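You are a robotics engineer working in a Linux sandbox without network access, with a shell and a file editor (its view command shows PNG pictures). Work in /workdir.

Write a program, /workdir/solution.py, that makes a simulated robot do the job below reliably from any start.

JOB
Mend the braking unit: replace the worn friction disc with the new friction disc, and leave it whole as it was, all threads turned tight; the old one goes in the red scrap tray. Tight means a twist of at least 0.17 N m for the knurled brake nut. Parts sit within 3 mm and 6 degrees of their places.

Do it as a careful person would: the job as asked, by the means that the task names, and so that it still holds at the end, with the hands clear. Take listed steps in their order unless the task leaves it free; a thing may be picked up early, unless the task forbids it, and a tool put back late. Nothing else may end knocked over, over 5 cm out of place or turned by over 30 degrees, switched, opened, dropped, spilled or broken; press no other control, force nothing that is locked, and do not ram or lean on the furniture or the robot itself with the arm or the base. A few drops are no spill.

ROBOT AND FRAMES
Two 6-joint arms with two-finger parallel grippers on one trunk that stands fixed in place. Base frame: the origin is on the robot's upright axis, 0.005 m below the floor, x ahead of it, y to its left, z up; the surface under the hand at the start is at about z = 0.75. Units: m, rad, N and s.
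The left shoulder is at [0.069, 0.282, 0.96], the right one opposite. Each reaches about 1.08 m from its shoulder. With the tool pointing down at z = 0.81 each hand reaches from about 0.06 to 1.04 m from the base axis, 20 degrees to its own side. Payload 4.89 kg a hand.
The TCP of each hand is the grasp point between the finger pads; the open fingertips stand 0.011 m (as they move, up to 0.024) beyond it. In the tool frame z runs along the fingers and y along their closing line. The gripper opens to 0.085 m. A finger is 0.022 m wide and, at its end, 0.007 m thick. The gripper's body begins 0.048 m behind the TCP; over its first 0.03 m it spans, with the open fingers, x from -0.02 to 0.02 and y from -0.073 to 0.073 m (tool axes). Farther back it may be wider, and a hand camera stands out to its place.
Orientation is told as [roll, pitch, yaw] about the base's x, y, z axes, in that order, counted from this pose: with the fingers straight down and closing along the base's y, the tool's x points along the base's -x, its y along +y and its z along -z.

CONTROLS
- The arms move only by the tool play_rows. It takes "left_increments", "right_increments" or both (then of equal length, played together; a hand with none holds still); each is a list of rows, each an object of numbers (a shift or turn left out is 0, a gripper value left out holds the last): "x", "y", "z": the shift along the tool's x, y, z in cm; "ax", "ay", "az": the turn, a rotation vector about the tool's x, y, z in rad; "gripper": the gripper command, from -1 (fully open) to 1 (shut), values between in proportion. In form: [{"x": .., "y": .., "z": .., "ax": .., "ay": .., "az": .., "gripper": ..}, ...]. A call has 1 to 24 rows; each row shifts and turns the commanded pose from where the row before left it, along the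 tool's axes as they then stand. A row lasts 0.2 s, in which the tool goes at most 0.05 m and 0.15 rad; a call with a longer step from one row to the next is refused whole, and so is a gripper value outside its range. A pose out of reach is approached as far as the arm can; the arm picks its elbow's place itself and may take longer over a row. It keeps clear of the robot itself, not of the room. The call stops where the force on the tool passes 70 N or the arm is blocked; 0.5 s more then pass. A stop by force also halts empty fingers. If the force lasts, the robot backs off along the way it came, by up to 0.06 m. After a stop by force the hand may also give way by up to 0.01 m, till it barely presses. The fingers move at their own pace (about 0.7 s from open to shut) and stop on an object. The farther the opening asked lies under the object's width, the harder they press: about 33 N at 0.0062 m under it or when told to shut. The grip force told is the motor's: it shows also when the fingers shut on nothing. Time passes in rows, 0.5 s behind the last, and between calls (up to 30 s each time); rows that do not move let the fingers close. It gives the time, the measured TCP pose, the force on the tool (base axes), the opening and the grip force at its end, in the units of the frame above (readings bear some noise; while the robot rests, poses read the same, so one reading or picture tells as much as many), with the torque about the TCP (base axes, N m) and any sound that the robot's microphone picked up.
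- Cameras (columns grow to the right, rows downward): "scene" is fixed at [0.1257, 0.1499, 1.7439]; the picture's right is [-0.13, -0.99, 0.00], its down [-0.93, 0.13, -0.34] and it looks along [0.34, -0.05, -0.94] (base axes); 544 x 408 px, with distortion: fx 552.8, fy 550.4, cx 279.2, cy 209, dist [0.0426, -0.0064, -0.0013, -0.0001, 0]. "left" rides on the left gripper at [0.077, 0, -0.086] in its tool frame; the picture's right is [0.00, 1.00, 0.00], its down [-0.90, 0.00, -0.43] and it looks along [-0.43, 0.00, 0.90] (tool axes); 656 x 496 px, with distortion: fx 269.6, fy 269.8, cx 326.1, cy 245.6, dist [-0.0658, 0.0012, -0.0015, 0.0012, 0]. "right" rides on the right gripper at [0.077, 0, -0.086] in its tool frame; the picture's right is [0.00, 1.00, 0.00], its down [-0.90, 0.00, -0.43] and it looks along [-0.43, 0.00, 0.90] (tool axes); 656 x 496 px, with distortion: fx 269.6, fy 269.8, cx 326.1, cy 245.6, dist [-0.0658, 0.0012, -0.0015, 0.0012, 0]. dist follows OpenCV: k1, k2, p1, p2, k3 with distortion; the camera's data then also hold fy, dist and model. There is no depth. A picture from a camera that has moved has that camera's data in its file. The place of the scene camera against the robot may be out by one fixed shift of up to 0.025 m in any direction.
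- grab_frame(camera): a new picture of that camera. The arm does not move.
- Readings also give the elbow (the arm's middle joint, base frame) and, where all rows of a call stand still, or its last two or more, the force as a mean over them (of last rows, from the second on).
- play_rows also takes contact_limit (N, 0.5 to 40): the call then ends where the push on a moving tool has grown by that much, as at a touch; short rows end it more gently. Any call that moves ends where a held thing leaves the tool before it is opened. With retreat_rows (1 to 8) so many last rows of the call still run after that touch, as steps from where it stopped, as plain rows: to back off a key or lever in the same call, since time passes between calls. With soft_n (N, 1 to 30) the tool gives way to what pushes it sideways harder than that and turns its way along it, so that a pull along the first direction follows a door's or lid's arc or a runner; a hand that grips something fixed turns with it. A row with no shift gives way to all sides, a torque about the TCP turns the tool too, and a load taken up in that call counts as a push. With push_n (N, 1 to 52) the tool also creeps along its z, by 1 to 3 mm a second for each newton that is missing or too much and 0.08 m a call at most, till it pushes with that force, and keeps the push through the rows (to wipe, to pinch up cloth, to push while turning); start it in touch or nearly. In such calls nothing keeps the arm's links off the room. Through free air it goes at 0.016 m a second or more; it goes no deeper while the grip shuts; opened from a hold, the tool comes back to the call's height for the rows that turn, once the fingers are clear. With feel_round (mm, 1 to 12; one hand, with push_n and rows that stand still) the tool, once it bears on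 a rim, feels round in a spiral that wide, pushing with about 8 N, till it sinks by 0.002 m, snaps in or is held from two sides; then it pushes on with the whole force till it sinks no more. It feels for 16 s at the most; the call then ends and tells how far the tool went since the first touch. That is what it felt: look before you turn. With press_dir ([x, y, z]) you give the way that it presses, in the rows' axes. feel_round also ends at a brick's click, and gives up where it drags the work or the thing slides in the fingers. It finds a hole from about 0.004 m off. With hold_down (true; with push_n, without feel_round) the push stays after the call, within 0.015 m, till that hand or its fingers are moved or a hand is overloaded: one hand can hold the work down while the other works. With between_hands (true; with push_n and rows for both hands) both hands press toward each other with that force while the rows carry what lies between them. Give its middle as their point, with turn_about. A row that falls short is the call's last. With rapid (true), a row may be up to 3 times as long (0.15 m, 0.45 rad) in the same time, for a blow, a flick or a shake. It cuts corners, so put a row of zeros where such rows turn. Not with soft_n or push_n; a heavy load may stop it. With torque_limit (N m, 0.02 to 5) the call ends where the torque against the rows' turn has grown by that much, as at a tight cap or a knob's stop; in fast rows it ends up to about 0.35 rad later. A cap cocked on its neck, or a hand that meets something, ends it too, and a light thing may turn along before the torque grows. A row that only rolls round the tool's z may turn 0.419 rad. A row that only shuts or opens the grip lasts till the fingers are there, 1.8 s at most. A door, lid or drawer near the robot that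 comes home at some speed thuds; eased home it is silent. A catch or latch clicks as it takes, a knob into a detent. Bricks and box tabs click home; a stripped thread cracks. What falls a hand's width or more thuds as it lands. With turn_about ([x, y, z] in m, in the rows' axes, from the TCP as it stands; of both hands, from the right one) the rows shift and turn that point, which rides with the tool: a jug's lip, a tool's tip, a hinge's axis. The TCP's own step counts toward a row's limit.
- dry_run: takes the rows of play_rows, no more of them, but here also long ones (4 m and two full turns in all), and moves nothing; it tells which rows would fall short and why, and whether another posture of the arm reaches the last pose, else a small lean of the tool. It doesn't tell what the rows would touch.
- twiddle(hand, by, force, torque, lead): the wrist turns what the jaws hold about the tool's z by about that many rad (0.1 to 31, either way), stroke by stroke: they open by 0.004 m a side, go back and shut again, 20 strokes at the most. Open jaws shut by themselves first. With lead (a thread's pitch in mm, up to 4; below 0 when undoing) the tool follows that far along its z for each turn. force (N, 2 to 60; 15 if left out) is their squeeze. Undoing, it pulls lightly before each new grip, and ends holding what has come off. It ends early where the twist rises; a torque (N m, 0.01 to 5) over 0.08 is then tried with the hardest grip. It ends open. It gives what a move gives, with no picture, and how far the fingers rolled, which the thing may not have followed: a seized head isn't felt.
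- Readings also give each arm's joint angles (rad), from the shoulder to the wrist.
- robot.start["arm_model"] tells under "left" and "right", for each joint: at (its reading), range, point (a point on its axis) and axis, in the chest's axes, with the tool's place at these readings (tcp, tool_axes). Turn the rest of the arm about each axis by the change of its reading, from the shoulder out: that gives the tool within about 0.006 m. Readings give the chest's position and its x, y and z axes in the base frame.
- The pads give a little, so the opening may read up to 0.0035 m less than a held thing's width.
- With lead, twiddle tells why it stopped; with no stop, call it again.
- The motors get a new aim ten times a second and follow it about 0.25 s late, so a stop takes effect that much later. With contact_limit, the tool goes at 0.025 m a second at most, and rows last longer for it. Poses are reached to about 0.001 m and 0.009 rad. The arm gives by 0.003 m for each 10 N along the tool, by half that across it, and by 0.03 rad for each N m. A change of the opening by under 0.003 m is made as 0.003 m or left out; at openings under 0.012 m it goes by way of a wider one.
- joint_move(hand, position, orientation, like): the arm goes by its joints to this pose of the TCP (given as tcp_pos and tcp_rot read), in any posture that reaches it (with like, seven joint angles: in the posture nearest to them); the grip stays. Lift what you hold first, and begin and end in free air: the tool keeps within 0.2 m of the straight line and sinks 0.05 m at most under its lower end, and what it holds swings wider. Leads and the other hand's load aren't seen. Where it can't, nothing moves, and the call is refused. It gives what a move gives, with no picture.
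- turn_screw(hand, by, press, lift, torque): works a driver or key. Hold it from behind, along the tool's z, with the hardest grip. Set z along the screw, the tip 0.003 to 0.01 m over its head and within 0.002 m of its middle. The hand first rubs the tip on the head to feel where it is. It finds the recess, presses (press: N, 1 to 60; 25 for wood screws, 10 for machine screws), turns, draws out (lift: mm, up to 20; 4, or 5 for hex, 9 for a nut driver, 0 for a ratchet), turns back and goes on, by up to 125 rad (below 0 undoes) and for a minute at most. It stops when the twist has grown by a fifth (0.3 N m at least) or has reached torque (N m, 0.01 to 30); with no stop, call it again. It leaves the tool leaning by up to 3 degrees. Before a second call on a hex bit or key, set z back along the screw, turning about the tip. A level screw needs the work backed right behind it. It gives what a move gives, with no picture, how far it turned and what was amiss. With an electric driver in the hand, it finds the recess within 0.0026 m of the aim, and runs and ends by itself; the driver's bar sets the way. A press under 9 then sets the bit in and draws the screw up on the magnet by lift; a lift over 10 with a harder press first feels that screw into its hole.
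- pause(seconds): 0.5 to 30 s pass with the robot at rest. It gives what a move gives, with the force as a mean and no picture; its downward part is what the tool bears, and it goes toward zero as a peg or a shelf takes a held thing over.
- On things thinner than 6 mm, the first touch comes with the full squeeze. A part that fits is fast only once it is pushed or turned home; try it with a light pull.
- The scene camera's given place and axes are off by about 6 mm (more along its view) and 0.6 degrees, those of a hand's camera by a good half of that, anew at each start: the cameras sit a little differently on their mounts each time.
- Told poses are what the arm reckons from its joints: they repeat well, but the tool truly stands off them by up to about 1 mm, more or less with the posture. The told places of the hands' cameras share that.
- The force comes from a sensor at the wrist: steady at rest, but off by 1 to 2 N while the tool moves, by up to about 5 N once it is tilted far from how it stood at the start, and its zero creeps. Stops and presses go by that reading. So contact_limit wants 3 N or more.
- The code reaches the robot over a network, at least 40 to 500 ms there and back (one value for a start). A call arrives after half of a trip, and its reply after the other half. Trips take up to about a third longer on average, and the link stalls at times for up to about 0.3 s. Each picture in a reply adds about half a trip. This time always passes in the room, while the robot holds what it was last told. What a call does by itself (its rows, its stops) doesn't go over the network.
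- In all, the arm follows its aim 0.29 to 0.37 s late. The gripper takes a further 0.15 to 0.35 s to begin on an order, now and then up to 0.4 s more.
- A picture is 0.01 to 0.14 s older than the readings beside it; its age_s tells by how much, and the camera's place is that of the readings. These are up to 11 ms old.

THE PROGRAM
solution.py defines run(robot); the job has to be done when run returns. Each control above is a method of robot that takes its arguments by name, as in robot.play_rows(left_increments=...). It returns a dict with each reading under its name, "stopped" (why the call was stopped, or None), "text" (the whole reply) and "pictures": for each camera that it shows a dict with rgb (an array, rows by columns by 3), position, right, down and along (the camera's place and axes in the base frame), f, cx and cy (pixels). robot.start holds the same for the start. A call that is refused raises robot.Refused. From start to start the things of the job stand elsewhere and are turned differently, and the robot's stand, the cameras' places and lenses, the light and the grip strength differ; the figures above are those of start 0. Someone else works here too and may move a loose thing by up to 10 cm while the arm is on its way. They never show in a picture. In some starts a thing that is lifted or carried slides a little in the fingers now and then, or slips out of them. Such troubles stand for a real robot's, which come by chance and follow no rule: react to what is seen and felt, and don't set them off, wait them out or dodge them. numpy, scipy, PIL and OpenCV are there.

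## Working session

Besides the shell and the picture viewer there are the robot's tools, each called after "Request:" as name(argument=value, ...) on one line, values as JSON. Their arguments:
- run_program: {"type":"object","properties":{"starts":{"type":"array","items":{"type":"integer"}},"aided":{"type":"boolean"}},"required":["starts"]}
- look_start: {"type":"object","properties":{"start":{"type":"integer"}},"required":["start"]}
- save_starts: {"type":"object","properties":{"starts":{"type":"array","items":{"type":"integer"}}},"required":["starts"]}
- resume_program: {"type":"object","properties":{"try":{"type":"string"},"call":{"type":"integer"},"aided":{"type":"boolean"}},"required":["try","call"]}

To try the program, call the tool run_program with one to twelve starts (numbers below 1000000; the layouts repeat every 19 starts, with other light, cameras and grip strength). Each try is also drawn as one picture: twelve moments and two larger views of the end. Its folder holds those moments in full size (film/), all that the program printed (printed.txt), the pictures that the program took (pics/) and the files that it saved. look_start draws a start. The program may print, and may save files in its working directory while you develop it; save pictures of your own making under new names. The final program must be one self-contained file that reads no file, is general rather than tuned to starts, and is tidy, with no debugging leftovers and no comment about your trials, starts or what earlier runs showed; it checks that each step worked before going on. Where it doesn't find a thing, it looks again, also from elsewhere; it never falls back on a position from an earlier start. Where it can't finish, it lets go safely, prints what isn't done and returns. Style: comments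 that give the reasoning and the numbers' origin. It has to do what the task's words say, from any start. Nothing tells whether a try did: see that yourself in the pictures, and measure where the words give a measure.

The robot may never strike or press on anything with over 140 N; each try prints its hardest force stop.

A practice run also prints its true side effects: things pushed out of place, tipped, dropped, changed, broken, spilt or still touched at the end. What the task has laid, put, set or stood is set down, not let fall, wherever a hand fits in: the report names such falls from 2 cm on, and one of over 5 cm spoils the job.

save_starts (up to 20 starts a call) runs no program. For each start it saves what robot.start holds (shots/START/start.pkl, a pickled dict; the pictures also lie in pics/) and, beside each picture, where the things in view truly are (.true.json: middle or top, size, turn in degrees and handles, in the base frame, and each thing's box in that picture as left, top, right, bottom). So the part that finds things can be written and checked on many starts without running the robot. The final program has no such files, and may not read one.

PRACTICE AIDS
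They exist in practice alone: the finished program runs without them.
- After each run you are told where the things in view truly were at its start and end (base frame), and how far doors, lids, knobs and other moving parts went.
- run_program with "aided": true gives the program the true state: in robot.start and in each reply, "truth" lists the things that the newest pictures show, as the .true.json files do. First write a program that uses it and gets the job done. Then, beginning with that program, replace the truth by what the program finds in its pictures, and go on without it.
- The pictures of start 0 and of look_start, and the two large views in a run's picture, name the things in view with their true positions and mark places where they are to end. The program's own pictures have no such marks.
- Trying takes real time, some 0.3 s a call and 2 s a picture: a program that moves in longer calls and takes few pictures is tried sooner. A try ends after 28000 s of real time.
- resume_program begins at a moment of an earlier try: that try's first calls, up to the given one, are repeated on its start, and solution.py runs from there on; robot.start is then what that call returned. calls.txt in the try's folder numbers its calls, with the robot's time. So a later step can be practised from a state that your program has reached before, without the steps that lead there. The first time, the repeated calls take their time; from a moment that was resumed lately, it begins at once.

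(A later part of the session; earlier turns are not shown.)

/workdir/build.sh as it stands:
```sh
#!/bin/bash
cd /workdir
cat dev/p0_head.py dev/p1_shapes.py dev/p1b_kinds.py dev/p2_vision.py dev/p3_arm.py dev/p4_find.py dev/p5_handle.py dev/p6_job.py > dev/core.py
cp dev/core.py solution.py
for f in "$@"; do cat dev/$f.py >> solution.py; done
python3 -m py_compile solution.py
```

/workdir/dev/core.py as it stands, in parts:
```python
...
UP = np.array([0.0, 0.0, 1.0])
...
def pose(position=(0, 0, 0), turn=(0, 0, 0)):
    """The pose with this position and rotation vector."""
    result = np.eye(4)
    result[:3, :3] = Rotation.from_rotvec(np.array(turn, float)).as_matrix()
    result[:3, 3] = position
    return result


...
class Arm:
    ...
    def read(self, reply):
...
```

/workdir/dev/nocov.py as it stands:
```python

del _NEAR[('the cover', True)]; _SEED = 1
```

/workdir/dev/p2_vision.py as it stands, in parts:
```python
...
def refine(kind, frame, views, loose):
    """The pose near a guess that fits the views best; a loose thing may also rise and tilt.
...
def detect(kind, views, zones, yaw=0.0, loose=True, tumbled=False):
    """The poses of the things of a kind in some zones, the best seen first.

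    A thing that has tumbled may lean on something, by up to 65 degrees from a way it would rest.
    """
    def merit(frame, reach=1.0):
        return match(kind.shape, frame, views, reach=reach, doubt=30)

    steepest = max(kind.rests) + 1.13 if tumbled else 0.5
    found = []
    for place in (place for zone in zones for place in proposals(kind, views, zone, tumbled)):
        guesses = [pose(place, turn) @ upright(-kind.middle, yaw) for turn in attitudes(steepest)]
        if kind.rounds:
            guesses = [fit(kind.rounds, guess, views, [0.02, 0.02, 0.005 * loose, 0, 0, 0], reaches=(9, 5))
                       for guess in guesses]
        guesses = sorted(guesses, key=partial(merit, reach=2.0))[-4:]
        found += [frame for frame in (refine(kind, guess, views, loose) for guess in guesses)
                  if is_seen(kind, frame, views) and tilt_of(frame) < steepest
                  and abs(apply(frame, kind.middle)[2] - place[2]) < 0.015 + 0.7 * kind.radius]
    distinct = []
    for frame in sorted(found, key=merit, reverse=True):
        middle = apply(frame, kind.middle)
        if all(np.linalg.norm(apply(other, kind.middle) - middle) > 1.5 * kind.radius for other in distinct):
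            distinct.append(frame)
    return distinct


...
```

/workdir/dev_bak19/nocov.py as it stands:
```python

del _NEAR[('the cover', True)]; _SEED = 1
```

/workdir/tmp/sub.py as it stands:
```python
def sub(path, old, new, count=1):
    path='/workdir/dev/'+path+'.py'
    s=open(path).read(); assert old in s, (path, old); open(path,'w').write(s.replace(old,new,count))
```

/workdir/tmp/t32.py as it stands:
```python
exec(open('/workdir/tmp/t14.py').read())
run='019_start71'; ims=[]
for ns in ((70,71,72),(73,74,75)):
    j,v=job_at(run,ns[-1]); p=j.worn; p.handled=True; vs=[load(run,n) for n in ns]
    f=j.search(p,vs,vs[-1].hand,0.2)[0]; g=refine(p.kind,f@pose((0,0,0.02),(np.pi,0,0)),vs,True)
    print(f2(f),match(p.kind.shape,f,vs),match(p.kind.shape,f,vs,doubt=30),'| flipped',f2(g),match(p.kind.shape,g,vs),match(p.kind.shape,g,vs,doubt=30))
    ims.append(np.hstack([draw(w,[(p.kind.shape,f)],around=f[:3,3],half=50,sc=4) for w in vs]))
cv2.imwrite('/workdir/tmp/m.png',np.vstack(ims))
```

View /workdir/tmp/m.png

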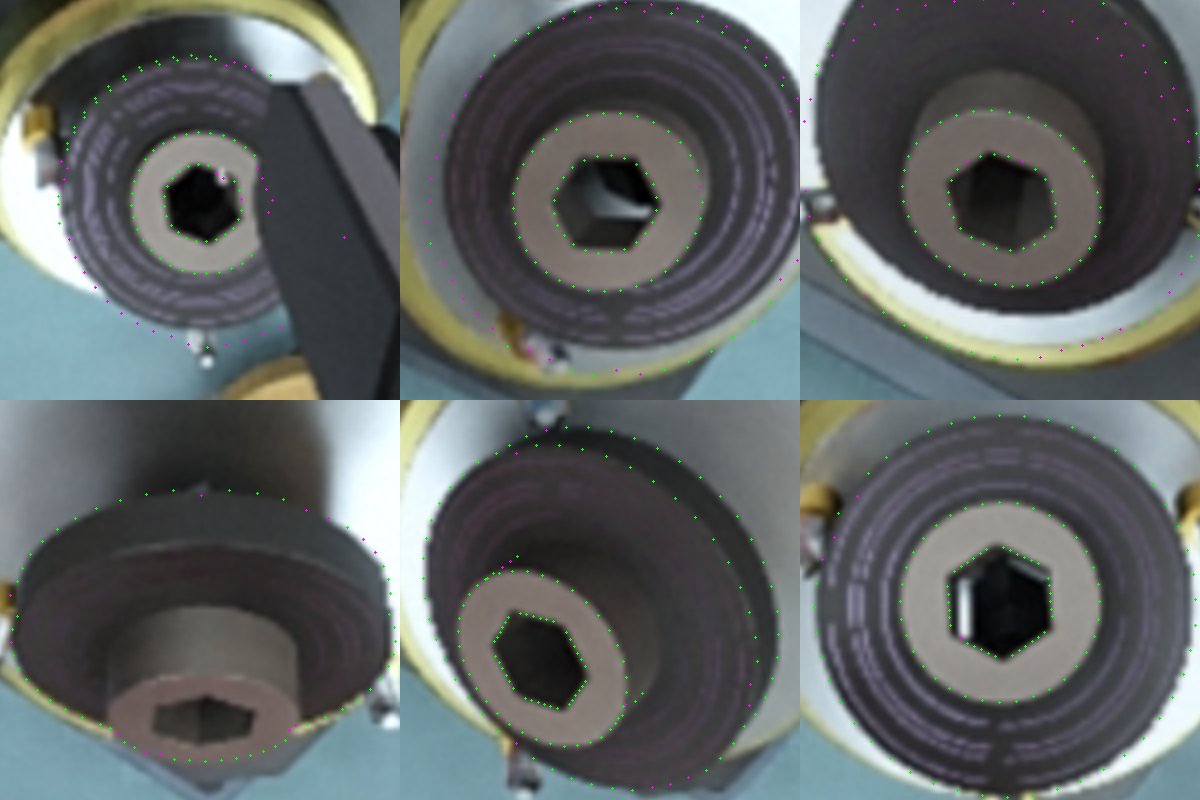

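```bash
cd /workdir; cat > tmp/e.py <<'E'
exec(open('/workdir/tmp/sub.py').read())
sub('p2_vision','''    distinct = []
''','''    if found and tumbled:   # the two ends of a round part look much alike
        found.append(refine(kind, max(found, key=merit) @ pose(kind.height * UP, (np.pi, 0, 0)), views, loose))
    distinct = []
''')
E
python3 tmp/e.py; ./build.sh; python3 tmp/t32.py; echo "
del _NEAR[('the cover', True)]; _SEED = 2" > dev/nocov.py; ./build.sh debug drops nocov; python3 tmp/t7.py | cut -c1-220
```

```text
[0.6317 0.1761 0.8324] y48.7 t30.4 0.85995085995086 0.704225352112676 | flipped [0.6303 0.166  0.8498] y-82.0 t149.5 0.6974789915966386 0.5570469798657718
[0.6319 0.1766 0.8319] y-129.5 t30.6 0.918918918918919 0.723404255319149 | flipped [0.6305 0.1666 0.849 ] y86.8 t150.7 0.5724137931034483 0.4368421052631579
0 cover lean0 w0.026 tip72.5 q6-0.1 room10 0.8s | press lean0 w0.042 tip9.0 q6-0.1 room10 0.3s | worn  lean0 w0.028 tip11.0 q6-0.1 room4 0.5s | new d lean0 w0.028 tip11.0 q60.1 room21 0.3s
1 cover lean0 w0.026 tip72.5 q6-0.1 room10 0.7s | press lean0 w0.042 tip9.0 q6-0.4 room10 0.3s | worn  lean0 w0.028 tip11.0 q60.1 room5 0.5s | new d lean0 w0.028 tip11.0 q60.1 room21 0.3s
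2 cover lean0 w0.026 tip72.5 q6-0.1 room10 0.8s | press lean0 w0.042 tip9.0 q60.1 room10 0.3s | worn  lean0 w0.028 tip11.0 q6-0.4 room5 0.5s | new d lean0 w0.028 tip11.0 q6-0.1 room21 0.3s
3 cover lean0 w0.026 tip72.5 q60.1 room10 0.7s | press lean0 w0.042 tip9.0 q6-0.2 room10 0.3s | worn  lean0 w0.028 tip11.0 q60.4 room4 0.5s | new d lean0 w0.028 tip11.0 q60.0 room21 0.3s
4 cover lean0 w0.026 tip72.5 q6-0.1 room10 0.7s | press lean0 w0.042 tip9.0 q60.1 room10 0.3s | worn  lean0 w0.028 tip11.0 q60.1 room4 0.5s | new d lean0 w0.028 tip11.0 q6-0.1 room21 0.3s
5 cover lean0 w0.026 tip72.5 q60.0 room10 0.7s | press lean0 w0.042 tip9.0 q6-0.5 room10 0.3s | worn  lean0 w0.028 tip11.0 q60.0 room4 0.5s | new d lean0 w0.028 tip11.0 q6-0.1 room21 0.3s
6 cover lean0 w0.026 tip72.5 q60.1 room10 0.8s | press lean0 w0.042 tip9.0 q60.1 room10 0.3s | worn  lean0 w0.028 tip11.0 q60.1 room4 0.5s | new d lean0 w0.028 tip11.0 q60.0 room21 0.3s
7 cover lean0 w0.026 tip72.5 q60.1 room10 0.7s | press lean0 w0.042 tip9.0 q6-0.2 room10 0.3s | worn  lean0 w0.028 tip11.0 q60.3 room5 0.5s | new d lean0 w0.028 tip11.0 q6-0.1 room21 0.3s
8 cover lean0 w0.026 tip72.5 q6-0.1 room10 0.8s | press lean0 w0.042 tip9.0 q60.4 room10 0.3s | worn  lean0 w0.028 tip11.0 q6-0.1 room5 0.5s | new d lean45 w0.028 tip11.3 q6-0.2 room20 0.2s
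9 cover lean0 w0.026 tip72.5 q6-0.1 room10 0.7s | press lean0 w0.042 tip9.0 q6-0.4 room10 0.3s | new d lean0 w0.028 tip11.0 q6-0.1 room21 0.3s
10 cover lean0 w0.026 tip72.5 q6-0.0 room10 0.8s | press lean0 w0.042 tip9.0 q6-0.3 room10 0.3s | worn  lean0 w0.028 tip11.0 q60.3 room4 0.5s | new d lean0 w0.028 tip11.0 q6-0.1 room21 0.3s
11 cover lean0 w0.026 tip72.5 q6-0.1 room10 0.7s | press lean0 w0.042 tip9.0 q60.4 room10 0.3s | worn  lean4 w0.028 tip11.2 q6-0.1 room5 0.7s | new d lean0 w0.028 tip11.0 q60.1 room21 0.3s
12 cover lean0 w0.026 tip72.5 q6-0.1 room10 0.8s | press lean0 w0.042 tip9.0 q6-0.1 room10 0.3s | new d lean0 w0.028 tip11.0 q60.1 room21 0.3s
13 cover lean0 w0.026 tip72.5 q60.0 room10 0.8s | press lean0 w0.042 tip9.0 q6-0.5 room10 0.3s | worn  lean0 w0.028 tip11.0 q60.0 room5 0.5s | new d lean0 w0.028 tip11.0 q6-0.1 room21 0.3s
14 cover lean0 w0.026 tip72.5 q6-0.1 room10 0.8s | press lean0 w0.042 tip9.0 q60.4 room10 0.3s | worn  lean0 w0.028 tip12.5 q60.2 room6 0.3s | new d lean0 w0.028 tip11.0 q6-0.0 room21 0.3s
15 cover lean0 w0.026 tip72.5 q6-0.1 room10 0.8s | press lean0 w0.042 tip9.0 q6-0.4 room10 0.3s | worn  lean0 w0.028 tip11.0 q60.2 room4 0.5s | new d lean0 w0.028 tip11.0 q60.1 room21 0.3s
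16 cover lean0 w0.026 tip72.5 q60.1 room10 0.7s | press lean0 w0.042 tip9.0 q60.1 room10 0.3s | worn  lean0 w0.028 tip11.0 q60.1 room4 0.5s | new d lean0 w0.028 tip11.0 q60.0 room21 0.3s
17 cover lean0 w0.026 tip72.5 q60.1 room10 0.8s | press lean0 w0.042 tip9.0 q6-0.2 room10 0.3s | worn  lean0 w0.028 tip11.0 q60.3 room5 0.5s | new d lean0 w0.028 tip11.0 q60.1 room21 0.3s
18 cover lean0 w0.026 tip72.5 q6-0.1 room10 0.8s | press lean0 w0.042 tip9.0 q6-0.4 room10 0.3s | worn  lean0 w0.028 tip11.0 q60.1 room4 0.5s | new d lean26 w0.028 tip11.6 q6-0.2 room21 0.1s
```

Request:
run_program(starts=[56,58,60,61,63,65,67,69,70,71,73,74], aided=true)

```text
start 56: the program ran to its end; ended at 1941 s after 772 calls; force stops 0; side effects: none; picture: runs/020_start56/film.png
truly, at the start (base frame, m): braking unit middle [0.885, 0.162, 0.795], turned -120.0 degrees; new friction disc middle [1.066, 0.261, 0.768], turned 124.0 degrees; red brake cover middle [0.885, 0.162, 0.839], turned -120.0 degrees; red scrap tray top [0.615, -0.197, 0.754], turned -145.0 degrees; red scrap tray middle [0.615, -0.197, 0.763], turned -145.0 degrees; brake leaflet middle [0.942, -0.172, 0.883], turned -142.0 degrees
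truly, at the end (base frame, m): braking unit middle [0.885, 0.162, 0.795], turned -120.0 degrees; red brake cover middle [0.885, 0.162, 0.839], turned -119.0 degrees; worn friction disc middle [0.614, -0.197, 0.764], turned 151.0 degrees; red scrap tray top [0.615, -0.197, 0.754], turned -145.0 degrees; spares board middle [1.069, 0.208, 0.754], turned -146.0 degrees; brake leaflet middle [0.942, -0.172, 0.883], turned -142.0 degrees
[501 v38] HARNESS drop ('the pressure plate', False) hand from unit [-0.081 -0.051  0.152]
[501 v38] take the pressure plate off: the pressure plate has slipped out of the fingers
[591 v48] HARNESS drop ('the worn disc', False) hand from unit [-0.058 -0.077  0.157]
[591 v48] put the worn disc in the scrap tray: the worn disc has slipped out of the fingers
[854 v78] HARNESS drop ('the new disc', True) hand from unit [ 0.001 -0.001  0.159]
[854 v78] fit the new disc: the new disc has slipped out of the fingers
[1008 v93] HARNESS drop ('the pressure plate', True) hand from unit [-0.004 -0.008  0.154]
[1008 v93] fit the pressure plate: the pressure plate has slipped out of the fingers
[1265 v110] nut 1 is down and holds 0.23 N m
[1303 v115] HARNESS drop ('nut 2', True) hand from unit [0.    0.037 0.156]
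[1303 v115] fit and tighten nut 2: nut 2 has slipped out of the fingers
[1719 v152] nut 2 is down and holds 0.21 N m
[1850 v159] nut 3 is down and holds 0.23 N m
[1939 v169] the cover is home, pressed with 24 N
[1941 v169] Done: the new disc is in, the nuts are tight, the cover is on, the worn disc is in the tray.

start 58: the program ran to its end; ended at 1995 s after 767 calls; force stops 0; side effects: none; picture: runs/020_start58/film.png
truly, at the start (base frame, m): braking unit middle [0.401, 0.357, 0.798], turned -40.0 degrees; new friction disc middle [0.441, 0.567, 0.771], turned 0.0 degrees; red brake cover middle [0.401, 0.357, 0.842], turned -40.0 degrees; red scrap tray top [0.565, -0.04, 0.757], turned -60.0 degrees; spares board middle [0.467, 0.561, 0.757], turned -85.0 degrees; brake leaflet middle [0.7, 0.357, 0.886], turned -84.0 degrees; red scrap tray middle [0.565, -0.04, 0.765], turned -60.0 degrees
truly, at the end (base frame, m): braking unit middle [0.402, 0.357, 0.798], turned -40.0 degrees; new friction disc middle [0.402, 0.357, 0.829], turned -40.0 degrees; pressure plate middle [0.321, 0.21, 0.762], turned -75.0 degrees; knurled brake nut middle [0.332, 0.112, 0.763], turned -173.0 degrees; knurled brake nut middle [0.484, 0.723, 0.766], turned -81.0 degrees; knurled brake nut middle [0.307, 0.646, 0.766], turned -62.0 degrees; red brake cover middle [0.471, 0.147, 0.799], turned -63.0 degrees; worn friction disc middle [0.566, -0.04, 0.767], turned -95.0 degrees; red scrap tray top [0.565, -0.04, 0.757], turned -60.0 degrees
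[462 v35] HARNESS drop ('the pressure plate', False) hand from unit [-0.024 -0.118  0.153]
[462 v35] take the pressure plate off: the pressure plate has slipped out of the fingers
[612 v49] HARNESS drop ('the worn disc', False) hand from unit [ 0.048 -0.118  0.156]
[612 v49] put the worn disc in the scrap tray: the worn disc has slipped out of the fingers
[881 v78] HARNESS drop ('the new disc', True) hand from unit [0.003 0.01  0.156]
[881 v78] fit the new disc: the new disc has slipped out of the fingers
[1140 v108] fit the new disc: the jaws missed the new disc
[1383 v138] HARNESS drop ('the pressure plate', True) hand from unit [0.004 0.005 0.153]
[1383 v138] fit the pressure plate: the pressure plate has slipped out of the fingers
[1551 v155] fit the pressure plate: the jaws missed the pressure plate
[1624 v164] fit the pressure plate: the jaws missed the pressure plate
[1698 v173] fit the pressure plate: the jaws missed the pressure plate
[1772 v182] fit the pressure plate: the jaws missed the pressure plate
[1841 v191] fit the pressure plate: stopped in row 2 (left hand): the arm was blocked (arm near the robot's body); the commanded pose is now the measured one
[1910 v200] fit the pressure plate: the jaws missed the pressure plate
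[1985 v209] fit the pressure plate: the jaws missed the pressure plate
[1985 v209] Not done: fit the pressure plate; fit and tighten nut 1; fit and tighten nut 2; fit and tighten nut 3; fit the cover; press the cover home; take the hand away

start 60: the program ran to its end; ended at 1934 s after 752 calls; force stops 0; side effects: none; picture: runs/020_start60/film.png
truly, at the start (base frame, m): braking unit middle [0.732, 0.141, 0.78], turned -111.0 degrees; new friction disc middle [0.829, 0.314, 0.752], turned -147.0 degrees; red brake cover middle [0.732, 0.141, 0.824], turned -111.0 degrees; red scrap tray top [0.617, -0.187, 0.739], turned -124.0 degrees; red scrap tray middle [0.617, -0.187, 0.748], turned -124.0 degrees; spares board middle [0.889, 0.296, 0.739], turned -121.0 degrees
truly, at the end (base frame, m): 
[338 v29] HARNESS drop ('nut 2', False) hand from unit [-0.006  0.036  0.156]
[338 v29] undo nut 2: nut 2 has slipped out of the fingers
[513 v37] HARNESS drop ('the pressure plate', False) hand from unit [0.087 0.136 0.153]
[513 v37] take the pressure plate off: the pressure plate has slipped out of the fingers
[679 v51] HARNESS drop ('the worn disc', False) hand from unit [-0.052 -0.15   0.156]
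[679 v51] put the worn disc in the scrap tray: the worn disc has slipped out of the fingers
[877 v72] HARNESS drop ('the new disc', True) hand from unit [0.004 0.01  0.163]
[877 v72] fit the new disc: the new disc has slipped out of the fingers
[999 v87] HARNESS drop ('the pressure plate', True) hand from unit [0.011 0.006 0.154]
[999 v87] fit the pressure plate: the pressure plate has slipped out of the fingers
[1420 v122] nut 1 is down and holds 0.23 N m
[1463 v128] HARNESS drop ('nut 2', True) hand from unit [-0.006  0.037  0.129]
[1463 v128] fit and tighten nut 2: nut 2 has slipped out of the fingers
[1600 v131] nut 2 is down and holds 0.24 N m
[1636 v136] HARNESS drop ('nut 3', True) hand from unit [-0.008  0.068  0.155]
[1636 v136] fit and tighten nut 3: nut 3 has slipped out of the fingers
[1863 v152] nut 3 is down and holds 0.29 N m
[1932 v161] the cover is home, pressed with 22 N
[1934 v161] Done: the new disc is in, the nuts are tight, the cover is on, the worn disc is in the tray.

start 61: the program ran to its end; ended at 1905 s after 722 calls; force stops 0; side effects: none; picture: runs/020_start61/film.png
truly, at the start (base frame, m): braking unit middle [0.441, 0.107, 0.791], turned -166.0 degrees; new friction disc middle [0.568, 0.371, 0.762], turned 80.0 degrees; red brake cover middle [0.441, 0.107, 0.835], turned -166.0 degrees; red scrap tray top [0.541, -0.203, 0.75], turned -91.0 degrees; red scrap tray middle [0.541, -0.203, 0.759], turned -91.0 degrees; spares board middle [0.503, 0.336, 0.75], turned -91.0 degrees; brake leaflet middle [0.712, 0.014, 0.879], turned -88.0 degrees
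truly, at the end (base frame, m): braking unit middle [0.441, 0.107, 0.791], turned -166.0 degrees; new friction disc middle [0.441, 0.107, 0.822], turned -45.0 degrees; pressure plate middle [0.442, 0.106, 0.83], turned -166.0 degrees; knurled brake nut middle [0.45, 0.071, 0.84], turned -100.0 degrees; knurled brake nut middle [0.392, -0.054, 0.756], turned -116.0 degrees; knurled brake nut middle [0.351, 0.249, 0.759], turned 137.0 degrees; red brake cover middle [0.595, 0.51, 0.792], turned -111.0 degrees; worn friction disc middle [0.541, -0.202, 0.76], turned -48.0 degrees; red scrap tray top [0.541, -0.203, 0.75], turned -91.0 degrees; red scrap tray middle [0.541, -0.203, 0.759], turned -91.0 degrees; brake leaflet middle [0.712, 0.014, 0.879], turned -88.0 degrees
[334 v29] HARNESS drop ('nut 2', False) hand from unit [0.176 0.223 0.155]
[334 v29] undo nut 2: nut 2 has slipped out of the fingers
[560 v44] HARNESS drop ('the pressure plate', False) hand from unit [-0.042 -0.122  0.152]
[560 v44] take the pressure plate off: the pressure plate has slipped out of the fingers
[728 v58] HARNESS drop ('the worn disc', False) hand from unit [ 0.038 -0.115  0.155]
[728 v58] put the worn disc in the scrap tray: the worn disc has slipped out of the fingers
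[921 v79] HARNESS drop ('the new disc', True) hand from unit [-0.001 -0.     0.161]
[921 v79] fit the new disc: the new disc has slipped out of the fingers
[1069 v94] HARNESS drop ('the pressure plate', True) hand from unit [ 0.01  -0.002  0.292]
[1069 v94] fit the pressure plate: the pressure plate has slipped out of the fingers
[1306 v111] nut 1 is down and holds 0.21 N m
[1348 v117] HARNESS drop ('nut 2', True) hand from unit [0.236 0.241 0.168]
[1348 v117] fit and tighten nut 2: nut 2 has slipped out of the fingers
[1486 v132] fit and tighten nut 2: the jaws missed nut 2
[1554 v138] fit and tighten nut 2: the jaws missed nut 2
[1624 v144] fit and tighten nut 2: the jaws missed nut 2
[1692 v150] fit and tighten nut 2: the jaws missed nut 2
[1760 v156] fit and tighten nut 2: the jaws missed nut 2
[1827 v162] fit and tighten nut 2: the jaws missed nut 2
[1895 v168] fit and tighten nut 2: the jaws missed nut 2
[1895 v168] Not done: fit and tighten nut 2; fit and tighten nut 3; fit the cover; press the cover home; take the hand away

start 63: the program ran to its end; ended at 1857 s after 753 calls; force stops 0; side effects: none; picture: runs/020_start63/film.png
truly, at the start (base frame, m): braking unit middle [0.735, 0.148, 0.799], turned -158.0 degrees; new friction disc middle [0.732, 0.4, 0.764], turned -155.0 degrees; red brake cover middle [0.735, 0.148, 0.843], turned -158.0 degrees; red scrap tray top [0.635, -0.174, 0.758], turned -120.0 degrees; red scrap tray middle [0.635, -0.174, 0.767], turned -120.0 degrees; brake leaflet middle [0.867, -0.148, 0.887], turned -121.0 degrees; spares board middle [0.836, 0.312, 0.758], turned -106.0 degrees
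truly, at the end (base frame, m): braking unit middle [0.735, 0.148, 0.799], turned -158.0 degrees; red brake cover middle [0.735, 0.148, 0.843], turned -158.0 degrees; worn friction disc middle [0.636, -0.174, 0.768], turned -134.0 degrees; red scrap tray top [0.635, -0.174, 0.758], turned -120.0 degrees; spares board middle [0.837, 0.313, 0.758], turned -105.0 degrees; brake leaflet middle [0.867, -0.148, 0.887], turned -121.0 degrees
[243 v26] HARNESS drop ('nut 1', False) hand from unit [-0.01  -0.166  0.155]
[243 v26] undo nut 1: nut 1 has slipped out of the fingers
[410 v38] HARNESS drop ('nut 2', False) hand from unit [ 0.01  -0.166  0.155]
[410 v38] undo nut 2: nut 2 has slipped out of the fingers
[626 v53] HARNESS drop ('the pressure plate', False) hand from unit [0.04  0.154 0.152]
[626 v53] take the pressure plate off: the pressure plate has slipped out of the fingers
[802 v67] HARNESS drop ('the worn disc', False) hand from unit [-0.029 -0.092  0.157]
[802 v67] put the worn disc in the scrap tray: the worn disc has slipped out of the fingers
[974 v88] HARNESS drop ('the new disc', True) hand from unit [ 0.    -0.     0.156]
[974 v88] fit the new disc: the new disc has slipped out of the fingers
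[1173 v110] HARNESS drop ('the pressure plate', True) hand from unit [0.036 0.049 0.154]
[1173 v110] fit the pressure plate: the pressure plate has slipped out of the fingers
[1303 v125] HARNESS drop ('nut 1', True) hand from unit [-0.001 -0.071  0.155]
[1303 v125] fit and tighten nut 1: nut 1 has slipped out of the fingers
[1462 v135] nut 1 is down and holds 0.22 N m
[1660 v148] nut 2 is down and holds 0.21 N m
[1787 v155] nut 3 is down and holds 0.22 N m
[1855 v164] the cover is home, pressed with 27 N
[1857 v164] Done: the new disc is in, the nuts are tight, the cover is on, the worn disc is in the tray.

start 65: the program ran to its end; ended at 3661 s after 1072 calls; force stops 0; side effects: hbrake disc on the floor; picture: runs/020_start65/film.png
truly, at the start (base frame, m): braking unit middle [0.898, 0.172, 0.791], turned 165.0 degrees; new friction disc middle [1.108, 0.232, 0.764], turned -2.0 degrees; red brake cover middle [0.898, 0.172, 0.835], turned 165.0 degrees; red scrap tray top [0.737, -0.184, 0.75], turned -140.0 degrees; red scrap tray middle [0.737, -0.184, 0.758], turned -140.0 degrees
truly, at the end (base frame, m): 
[230 v26] HARNESS drop ('nut 1', False) hand from unit [-0.212 -0.229  0.156]
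[230 v26] undo nut 1: nut 1 has slipped out of the fingers
[586 v54] HARNESS drop ('the pressure plate', False) hand from unit [-0.03  -0.151  0.154]
[586 v54] take the pressure plate off: the pressure plate has slipped out of the fingers
[676 v66] take the pressure plate off: the pressure plate has slipped out of the fingers
[809 v80] HARNESS drop ('the worn disc', False) hand from unit [-0.065 -0.137  0.156]
[809 v80] put the worn disc in the scrap tray: the worn disc has slipped out of the fingers
[1045 v110] HARNESS drop ('the new disc', True) hand from unit [-0.    -0.     0.156]
[1045 v110] fit the new disc: the new disc has slipped out of the fingers
[1408 v152] fit the new disc: the new disc is not to be seen
[1720 v188] fit the new disc: the new disc is not to be seen
[2109 v230] fit the new disc: the new disc is not to be seen
[2466 v269] fit the new disc: the new disc is not to be seen
[2878 v314] fit the new disc: the new disc is not to be seen
[3268 v356] fit the new disc: the new disc is not to be seen
[3651 v398] fit the new disc: the new disc is not to be seen
[3651 v398] Not done: fit the new disc; fit the pressure plate; fit and tighten nut 1; fit and tighten nut 2; fit and tighten nut 3; fit the cover; press the cover home; take the hand away

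start 67: the program ran to its end; ended at 2014 s after 807 calls; force stops 0; side effects: none; picture: runs/020_start67/film.png
truly, at the start (base frame, m): braking unit middle [0.399, 0.305, 0.79], turned -101.0 degrees; new friction disc middle [0.512, 0.495, 0.763], turned -22.0 degrees; red brake cover middle [0.399, 0.305, 0.834], turned -101.0 degrees; red scrap tray top [0.568, -0.11, 0.749], turned -91.0 degrees; spares board middle [0.528, 0.47, 0.749], turned -103.0 degrees; brake leaflet middle [0.754, 0.088, 0.877], turned -92.0 degrees; red scrap tray middle [0.568, -0.11, 0.757], turned -91.0 degrees
truly, at the end (base frame, m): braking unit middle [0.398, 0.305, 0.79], turned -102.0 degrees; red brake cover middle [0.398, 0.305, 0.834], turned -101.0 degrees; worn friction disc middle [0.568, -0.11, 0.759], turned 13.0 degrees; red scrap tray top [0.568, -0.11, 0.749], turned -91.0 degrees; spares board middle [0.528, 0.47, 0.749], turned -103.0 degrees
[143 v22] take the cover off: the cover has slipped out of the fingers
[512 v41] HARNESS drop ('nut 3', False) hand from unit [ 0.014 -0.23   0.072]
[512 v41] undo nut 3: nut 3 has slipped out of the fingers
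[658 v53] HARNESS drop ('the pressure plate', False) hand from unit [0.003 0.098 0.154]
[658 v53] take the pressure plate off: the pressure plate has slipped out of the fingers
[794 v67] HARNESS drop ('the worn disc', False) hand from unit [ 0.057 -0.14   0.155]
[794 v67] put the worn disc in the scrap tray: the worn disc has slipped out of the fingers
[949 v88] HARNESS drop ('the new disc', True) hand from unit [0.004 0.009 0.157]
[949 v88] fit the new disc: the new disc has slipped out of the fingers
[1087 v103] HARNESS drop ('the pressure plate', True) hand from unit [ 0.007 -0.011  0.153]
[1087 v103] fit the pressure plate: the pressure plate has slipped out of the fingers
[1327 v120] nut 1 is down and holds 0.25 N m
[1456 v127] nut 2 is down and holds 0.33 N m
[1504 v133] HARNESS drop ('nut 3', True) hand from unit [0.149 0.182 0.148]
[1504 v133] fit and tighten nut 3: nut 3 has slipped out of the fingers
[1658 v148] fit and tighten nut 3: the jaws missed nut 3
[1728 v154] fit and tighten nut 3: the jaws missed nut 3
[1944 v167] nut 3 is down and holds 0.22 N m
[2013 v176] the cover is home, pressed with 29 N
[2014 v176] Done: the new disc is in, the nuts are tight, the cover is on, the worn disc is in the tray.

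start 69: the program ran to its end; ended at 2398 s after 935 calls; force stops 0; side effects: none; picture: runs/020_start69/film.png
truly, at the start (base frame, m): braking unit middle [0.833, 0.14, 0.791], turned -47.0 degrees; new friction disc middle [0.932, 0.484, 0.764], turned 65.0 degrees; red brake cover middle [0.833, 0.14, 0.835], turned -47.0 degrees; red scrap tray top [0.929, -0.154, 0.75], turned -59.0 degrees
truly, at the end (base frame, m): braking unit middle [0.833, 0.14, 0.791], turned -47.0 degrees; red brake cover middle [0.833, 0.14, 0.835], turned -47.0 degrees; worn friction disc middle [0.929, -0.154, 0.76], turned -41.0 degrees; red scrap tray top [0.929, -0.154, 0.75], turned -59.0 degrees; brake leaflet middle [1.096, 0.189, 0.879], turned -95.0 degrees; red scrap tray middle [0.929, -0.154, 0.759], turned -59.0 degrees
[480 v35] HARNESS drop ('the pressure plate', False) hand from unit [-0.049 -0.12   0.155]
[480 v35] take the pressure plate off: the pressure plate has slipped out of the fingers
[738 v67] HARNESS drop ('the new disc', True) hand from unit [ 0.002 -0.002  0.156]
[738 v67] fit the new disc: the new disc has slipped out of the fingers
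[1156 v112] HARNESS drop ('the pressure plate', True) hand from unit [-0.007  0.002  0.154]
[1156 v112] fit the pressure plate: the pressure plate has slipped out of the fingers
[1747 v164] nut 1 is down and holds 0.21 N m
[1784 v169] HARNESS drop ('nut 2', True) hand from unit [-0.052 -0.055  0.155]
[1784 v169] fit and tighten nut 2: nut 2 has slipped out of the fingers
[1945 v179] nut 2 is down and holds 0.24 N m
[1970 v184] fit and tighten nut 3: nut 3 has been moved
[2063 v193] HARNESS drop ('nut 3', True) hand from unit [ 0.03  -0.179  0.152]
[2063 v193] fit and tighten nut 3: nut 3 has slipped out of the fingers
[2324 v209] nut 3 is down and holds 0.22 N m
[2396 v218] the cover is home, pressed with 25 N
[2398 v218] Done: the new disc is in, the nuts are tight, the cover is on, the worn disc is in the tray.

start 70: the program ran to its end; ended at 1915 s after 722 calls; force stops 0; side effects: none; picture: runs/020_start70/film.png
truly, at the start (base frame, m): braking unit middle [0.671, 0.086, 0.8], turned -136.0 degrees; new friction disc middle [0.97, 0.362, 0.773], turned -77.0 degrees; red brake cover middle [0.671, 0.086, 0.844], turned -136.0 degrees; red scrap tray top [0.631, -0.134, 0.759], turned -135.0 degrees; red scrap tray middle [0.631, -0.134, 0.767], turned -135.0 degrees
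truly, at the end (base frame, m): braking unit middle [0.671, 0.085, 0.8], turned -136.0 degrees; red brake cover middle [0.671, 0.085, 0.844], turned -136.0 degrees; worn friction disc middle [0.622, -0.158, 0.769], turned -168.0 degrees; red scrap tray top [0.622, -0.158, 0.759], turned -126.0 degrees; brake leaflet middle [0.945, 0.041, 0.887], turned -129.0 degrees; red scrap tray middle [0.622, -0.158, 0.767], turned -126.0 degrees
[363 v29] HARNESS drop ('nut 2', False) hand from unit [-0.165 -0.091  0.157]
[363 v29] undo nut 2: nut 2 has slipped out of the fingers
[585 v44] HARNESS drop ('the pressure plate', False) hand from unit [-0.052  0.145  0.153]
[585 v44] take the pressure plate off: the pressure plate has slipped out of the fingers
[761 v58] HARNESS drop ('the worn disc', False) hand from unit [-0.028 -0.153  0.156]
[761 v58] put the worn disc in the scrap tray: the worn disc has slipped out of the fingers
[951 v79] HARNESS drop ('the new disc', True) hand from unit [-0.    -0.001  0.156]
[951 v79] fit the new disc: the new disc has slipped out of the fingers
[1088 v94] HARNESS drop ('the pressure plate', True) hand from unit [ 0.005 -0.005  0.152]
[1088 v94] fit the pressure plate: the pressure plate has slipped out of the fingers
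[1255 v113] fit and tighten nut 1: nut 1 has been moved
[1571 v135] nut 1 is down and holds 0.26 N m
[1705 v142] nut 2 is down and holds 0.22 N m
[1838 v149] nut 3 is down and holds 0.25 N m
[1913 v158] the cover is home, pressed with 22 N
[1915 v158] Done: the new disc is in, the nuts are tight, the cover is on, the worn disc is in the tray.

start 71: the program ran to its end; ended at 1841 s after 802 calls; force stops 0; side effects: none; picture: runs/020_start71/film.png
truly, at the start (base frame, m): braking unit middle [0.633, 0.184, 0.796], turned -135.0 degrees; new friction disc middle [0.628, 0.355, 0.769], turned 126.0 degrees; red brake cover middle [0.633, 0.184, 0.84], turned -135.0 degrees; red scrap tray top [0.719, -0.223, 0.755], turned -108.0 degrees; red scrap tray middle [0.719, -0.223, 0.764], turned -108.0 degrees; spares board middle [0.624, 0.391, 0.755], turned -75.0 degrees; brake leaflet middle [0.885, 0.108, 0.884], turned -86.0 degrees
truly, at the end (base frame, m): braking unit middle [0.633, 0.184, 0.796], turned -135.0 degrees; red brake cover middle [0.633, 0.184, 0.84], turned -135.0 degrees; worn friction disc middle [0.719, -0.223, 0.765], turned -102.0 degrees; red scrap tray top [0.719, -0.223, 0.755], turned -108.0 degrees; brake leaflet middle [0.885, 0.108, 0.884], turned -86.0 degrees; spares board middle [0.624, 0.392, 0.755], turned -75.0 degrees
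[460 v37] HARNESS drop ('the pressure plate', False) hand from unit [0.063 0.099 0.154]
[460 v37] take the pressure plate off: the pressure plate has slipped out of the fingers
[587 v51] HARNESS drop ('the worn disc', False) hand from unit [ 0.01  -0.097  0.156]
[587 v51] put the worn disc in the scrap tray: the worn disc has slipped out of the fingers
[765 v72] HARNESS drop ('the new disc', True) hand from unit [-0.001  0.     0.156]
[765 v72] fit the new disc: the new disc has slipped out of the fingers
[888 v87] HARNESS drop ('the pressure plate', True) hand from unit [-0.006 -0.001  0.193]
[888 v87] fit the pressure plate: the pressure plate has slipped out of the fingers
[1000 v102] fit and tighten nut 1: nut 1 has been moved
[1270 v124] nut 1 is down and holds 0.26 N m
[1303 v129] HARNESS drop ('nut 2', True) hand from unit [-0.015  0.004  0.155]
[1303 v129] fit and tighten nut 2: nut 2 has slipped out of the fingers
[1581 v151] nut 2 is down and holds 0.21 N m
[1614 v156] HARNESS drop ('nut 3', True) hand from unit [-0.131  0.102  0.148]
[1614 v156] fit and tighten nut 3: nut 3 has slipped out of the fingers
[1774 v166] nut 3 is down and holds 0.22 N m
[1839 v175] the cover is home, pressed with 31 N
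[1841 v175] Done: the new disc is in, the nuts are tight, the cover is on, the worn disc is in the tray.

start 73: the program ran to its end; ended at 3148 s after 1197 calls; force stops 0; side effects: none; picture: runs/020_start73/film.png
truly, at the start (base frame, m): braking unit middle [0.493, 0.166, 0.787], turned -99.0 degrees; new friction disc middle [0.751, 0.409, 0.759], turned -92.0 degrees; red brake cover middle [0.493, 0.166, 0.831], turned -99.0 degrees; red scrap tray top [0.59, -0.19, 0.746], turned -106.0 degrees; spares board middle [0.687, 0.413, 0.746], turned -101.0 degrees; red scrap tray middle [0.59, -0.19, 0.755], turned -106.0 degrees; brake leaflet middle [0.842, 0.117, 0.875], turned -96.0 degrees
truly, at the end (base frame, m): braking unit middle [0.493, 0.166, 0.787], turned -99.0 degrees; new friction disc middle [0.493, 0.166, 0.818], turned 141.0 degrees; pressure plate middle [0.493, 0.167, 0.826], turned 142.0 degrees; knurled brake nut middle [0.526, 0.381, 0.752], turned -88.0 degrees; knurled brake nut middle [0.479, 0.201, 0.836], turned -24.0 degrees; knurled brake nut middle [0.529, 0.161, 0.836], turned -43.0 degrees; red brake cover middle [0.448, -0.047, 0.788], turned -127.0 degrees; worn friction disc middle [0.589, -0.19, 0.756], turned -178.0 degrees; red scrap tray top [0.59, -0.19, 0.746], turned -106.0 degrees; spares board middle [0.687, 0.413, 0.746], turned -101.0 degrees
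[234 v26] undo nut 1: nut 1 has slipped out of the fingers
[542 v44] HARNESS drop ('the pressure plate', False) hand from unit [0.025 0.146 0.151]
[542 v44] take the pressure plate off: the pressure plate has slipped out of the fingers
[651 v53] take the pressure plate off: the jaws missed the pressure plate
[735 v61] take the pressure plate off: the jaws missed the pressure plate
[821 v69] take the pressure plate off: the jaws missed the pressure plate
[898 v77] take the pressure plate off: the jaws missed the pressure plate
[971 v85] take the pressure plate off: the jaws missed the pressure plate
[1046 v93] take the pressure plate off: the jaws missed the pressure plate
[1253 v114] HARNESS drop ('the worn disc', False) hand from unit [ 0.025 -0.094  0.157]
[1253 v114] put the worn disc in the scrap tray: the worn disc has slipped out of the fingers
[1425 v135] HARNESS drop ('the new disc', True) hand from unit [-0.     0.001  0.162]
[1425 v135] fit the new disc: the new disc has slipped out of the fingers
[1587 v151] fit the new disc: the jaws missed the new disc
[1723 v164] fit the new disc: the new disc has slipped out of the fingers
[1960 v190] HARNESS drop ('the pressure plate', True) hand from unit [ 0.034 -0.033  0.152]
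[1960 v190] fit the pressure plate: the pressure plate has slipped out of the fingers
[2186 v213] HARNESS drop ('nut 1', True) hand from unit [0.147 0.029 0.062]
[2186 v213] fit and tighten nut 1: nut 1 has slipped out of the fingers
[2487 v235] nut 1 is down and holds 0.21 N m
[2610 v242] nut 2 is down and holds 0.23 N m
[2684 v251] fit and tighten nut 3: the jaws missed nut 3
[2748 v257] fit and tighten nut 3: the jaws missed nut 3
[2813 v263] fit and tighten nut 3: the jaws missed nut 3
[2877 v269] fit and tighten nut 3: the jaws missed nut 3
[2943 v275] fit and tighten nut 3: the jaws missed nut 3
[3008 v281] fit and tighten nut 3: the jaws missed nut 3
[3073 v287] fit and tighten nut 3: the jaws missed nut 3
[3139 v293] fit and tighten nut 3: the jaws missed nut 3
[3139 v293] Not done: fit and tighten nut 3; fit the cover; press the cover home; take the hand away

start 74: the program ran to its end; ended at 945 s after 370 calls; force stops 0; side effects: none; picture: runs/020_start74/film.png
truly, at the start (base frame, m): braking unit middle [0.374, 0.056, 0.792], turned -75.0 degrees; new friction disc middle [0.436, 0.394, 0.765], turned -175.0 degrees; red brake cover middle [0.374, 0.056, 0.836], turned -75.0 degrees; red scrap tray top [0.534, -0.205, 0.751], turned -93.0 degrees; red scrap tray middle [0.534, -0.205, 0.76], turned -93.0 degrees; brake leaflet middle [0.697, 0.158, 0.88], turned -96.0 degrees; spares board middle [0.488, 0.382, 0.751], turned -107.0 degrees
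truly, at the end (base frame, m): braking unit middle [0.374, 0.056, 0.792], turned -75.0 degrees; new friction disc middle [0.436, 0.394, 0.765], turned -175.0 degrees; pressure plate middle [0.372, 0.232, 0.756], turned 46.0 degrees; knurled brake nut middle [0.349, 0.299, 0.757], turned -158.0 degrees; knurled brake nut middle [0.323, -0.101, 0.76], turned -167.0 degrees; knurled brake nut middle [0.357, -0.234, 0.76], turned -70.0 degrees; red brake cover middle [0.515, 0.221, 0.793], turned -53.0 degrees; worn friction disc middle [0.374, 0.056, 0.823], turned -75.0 degrees; red scrap tray top [0.534, -0.205, 0.751], turned -93.0 degrees; spares board middle [0.488, 0.382, 0.751], turned -107.0 degrees; brake leaflet middle [0.697, 0.158, 0.88], turned -96.0 degrees
[405 v32] HARNESS drop ('nut 3', False) hand from unit [-0.007  0.23   0.155]
[405 v32] undo nut 3: nut 3 has slipped out of the fingers
[498 v44] HARNESS drop ('the pressure plate', False) hand from unit [0.002 0.129 0.153]
[498 v44] take the pressure plate off: the pressure plate has slipped out of the fingers
[559 v52] take the pressure plate off: the fingers cannot get at the pressure plate
[620 v60] take the pressure plate off: the fingers cannot get at the pressure plate
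[683 v68] take the pressure plate off: the fingers cannot get at the pressure plate
[744 v76] take the pressure plate off: the fingers cannot get at the pressure plate
[802 v84] take the pressure plate off: the fingers cannot get at the pressure plate
[858 v92] take the pressure plate off: the fingers cannot get at the pressure plate
[916 v100] take the pressure plate off: the fingers cannot get at the pressure plate
[916 v100] Not done: take the pressure plate off; put the worn disc in the scrap tray; fit the new disc; fit the pressure plate; fit and tighten nut 1; fit and tighten nut 2; fit and tighten nut 3; fit the cover; press the cover home; take the hand away
```

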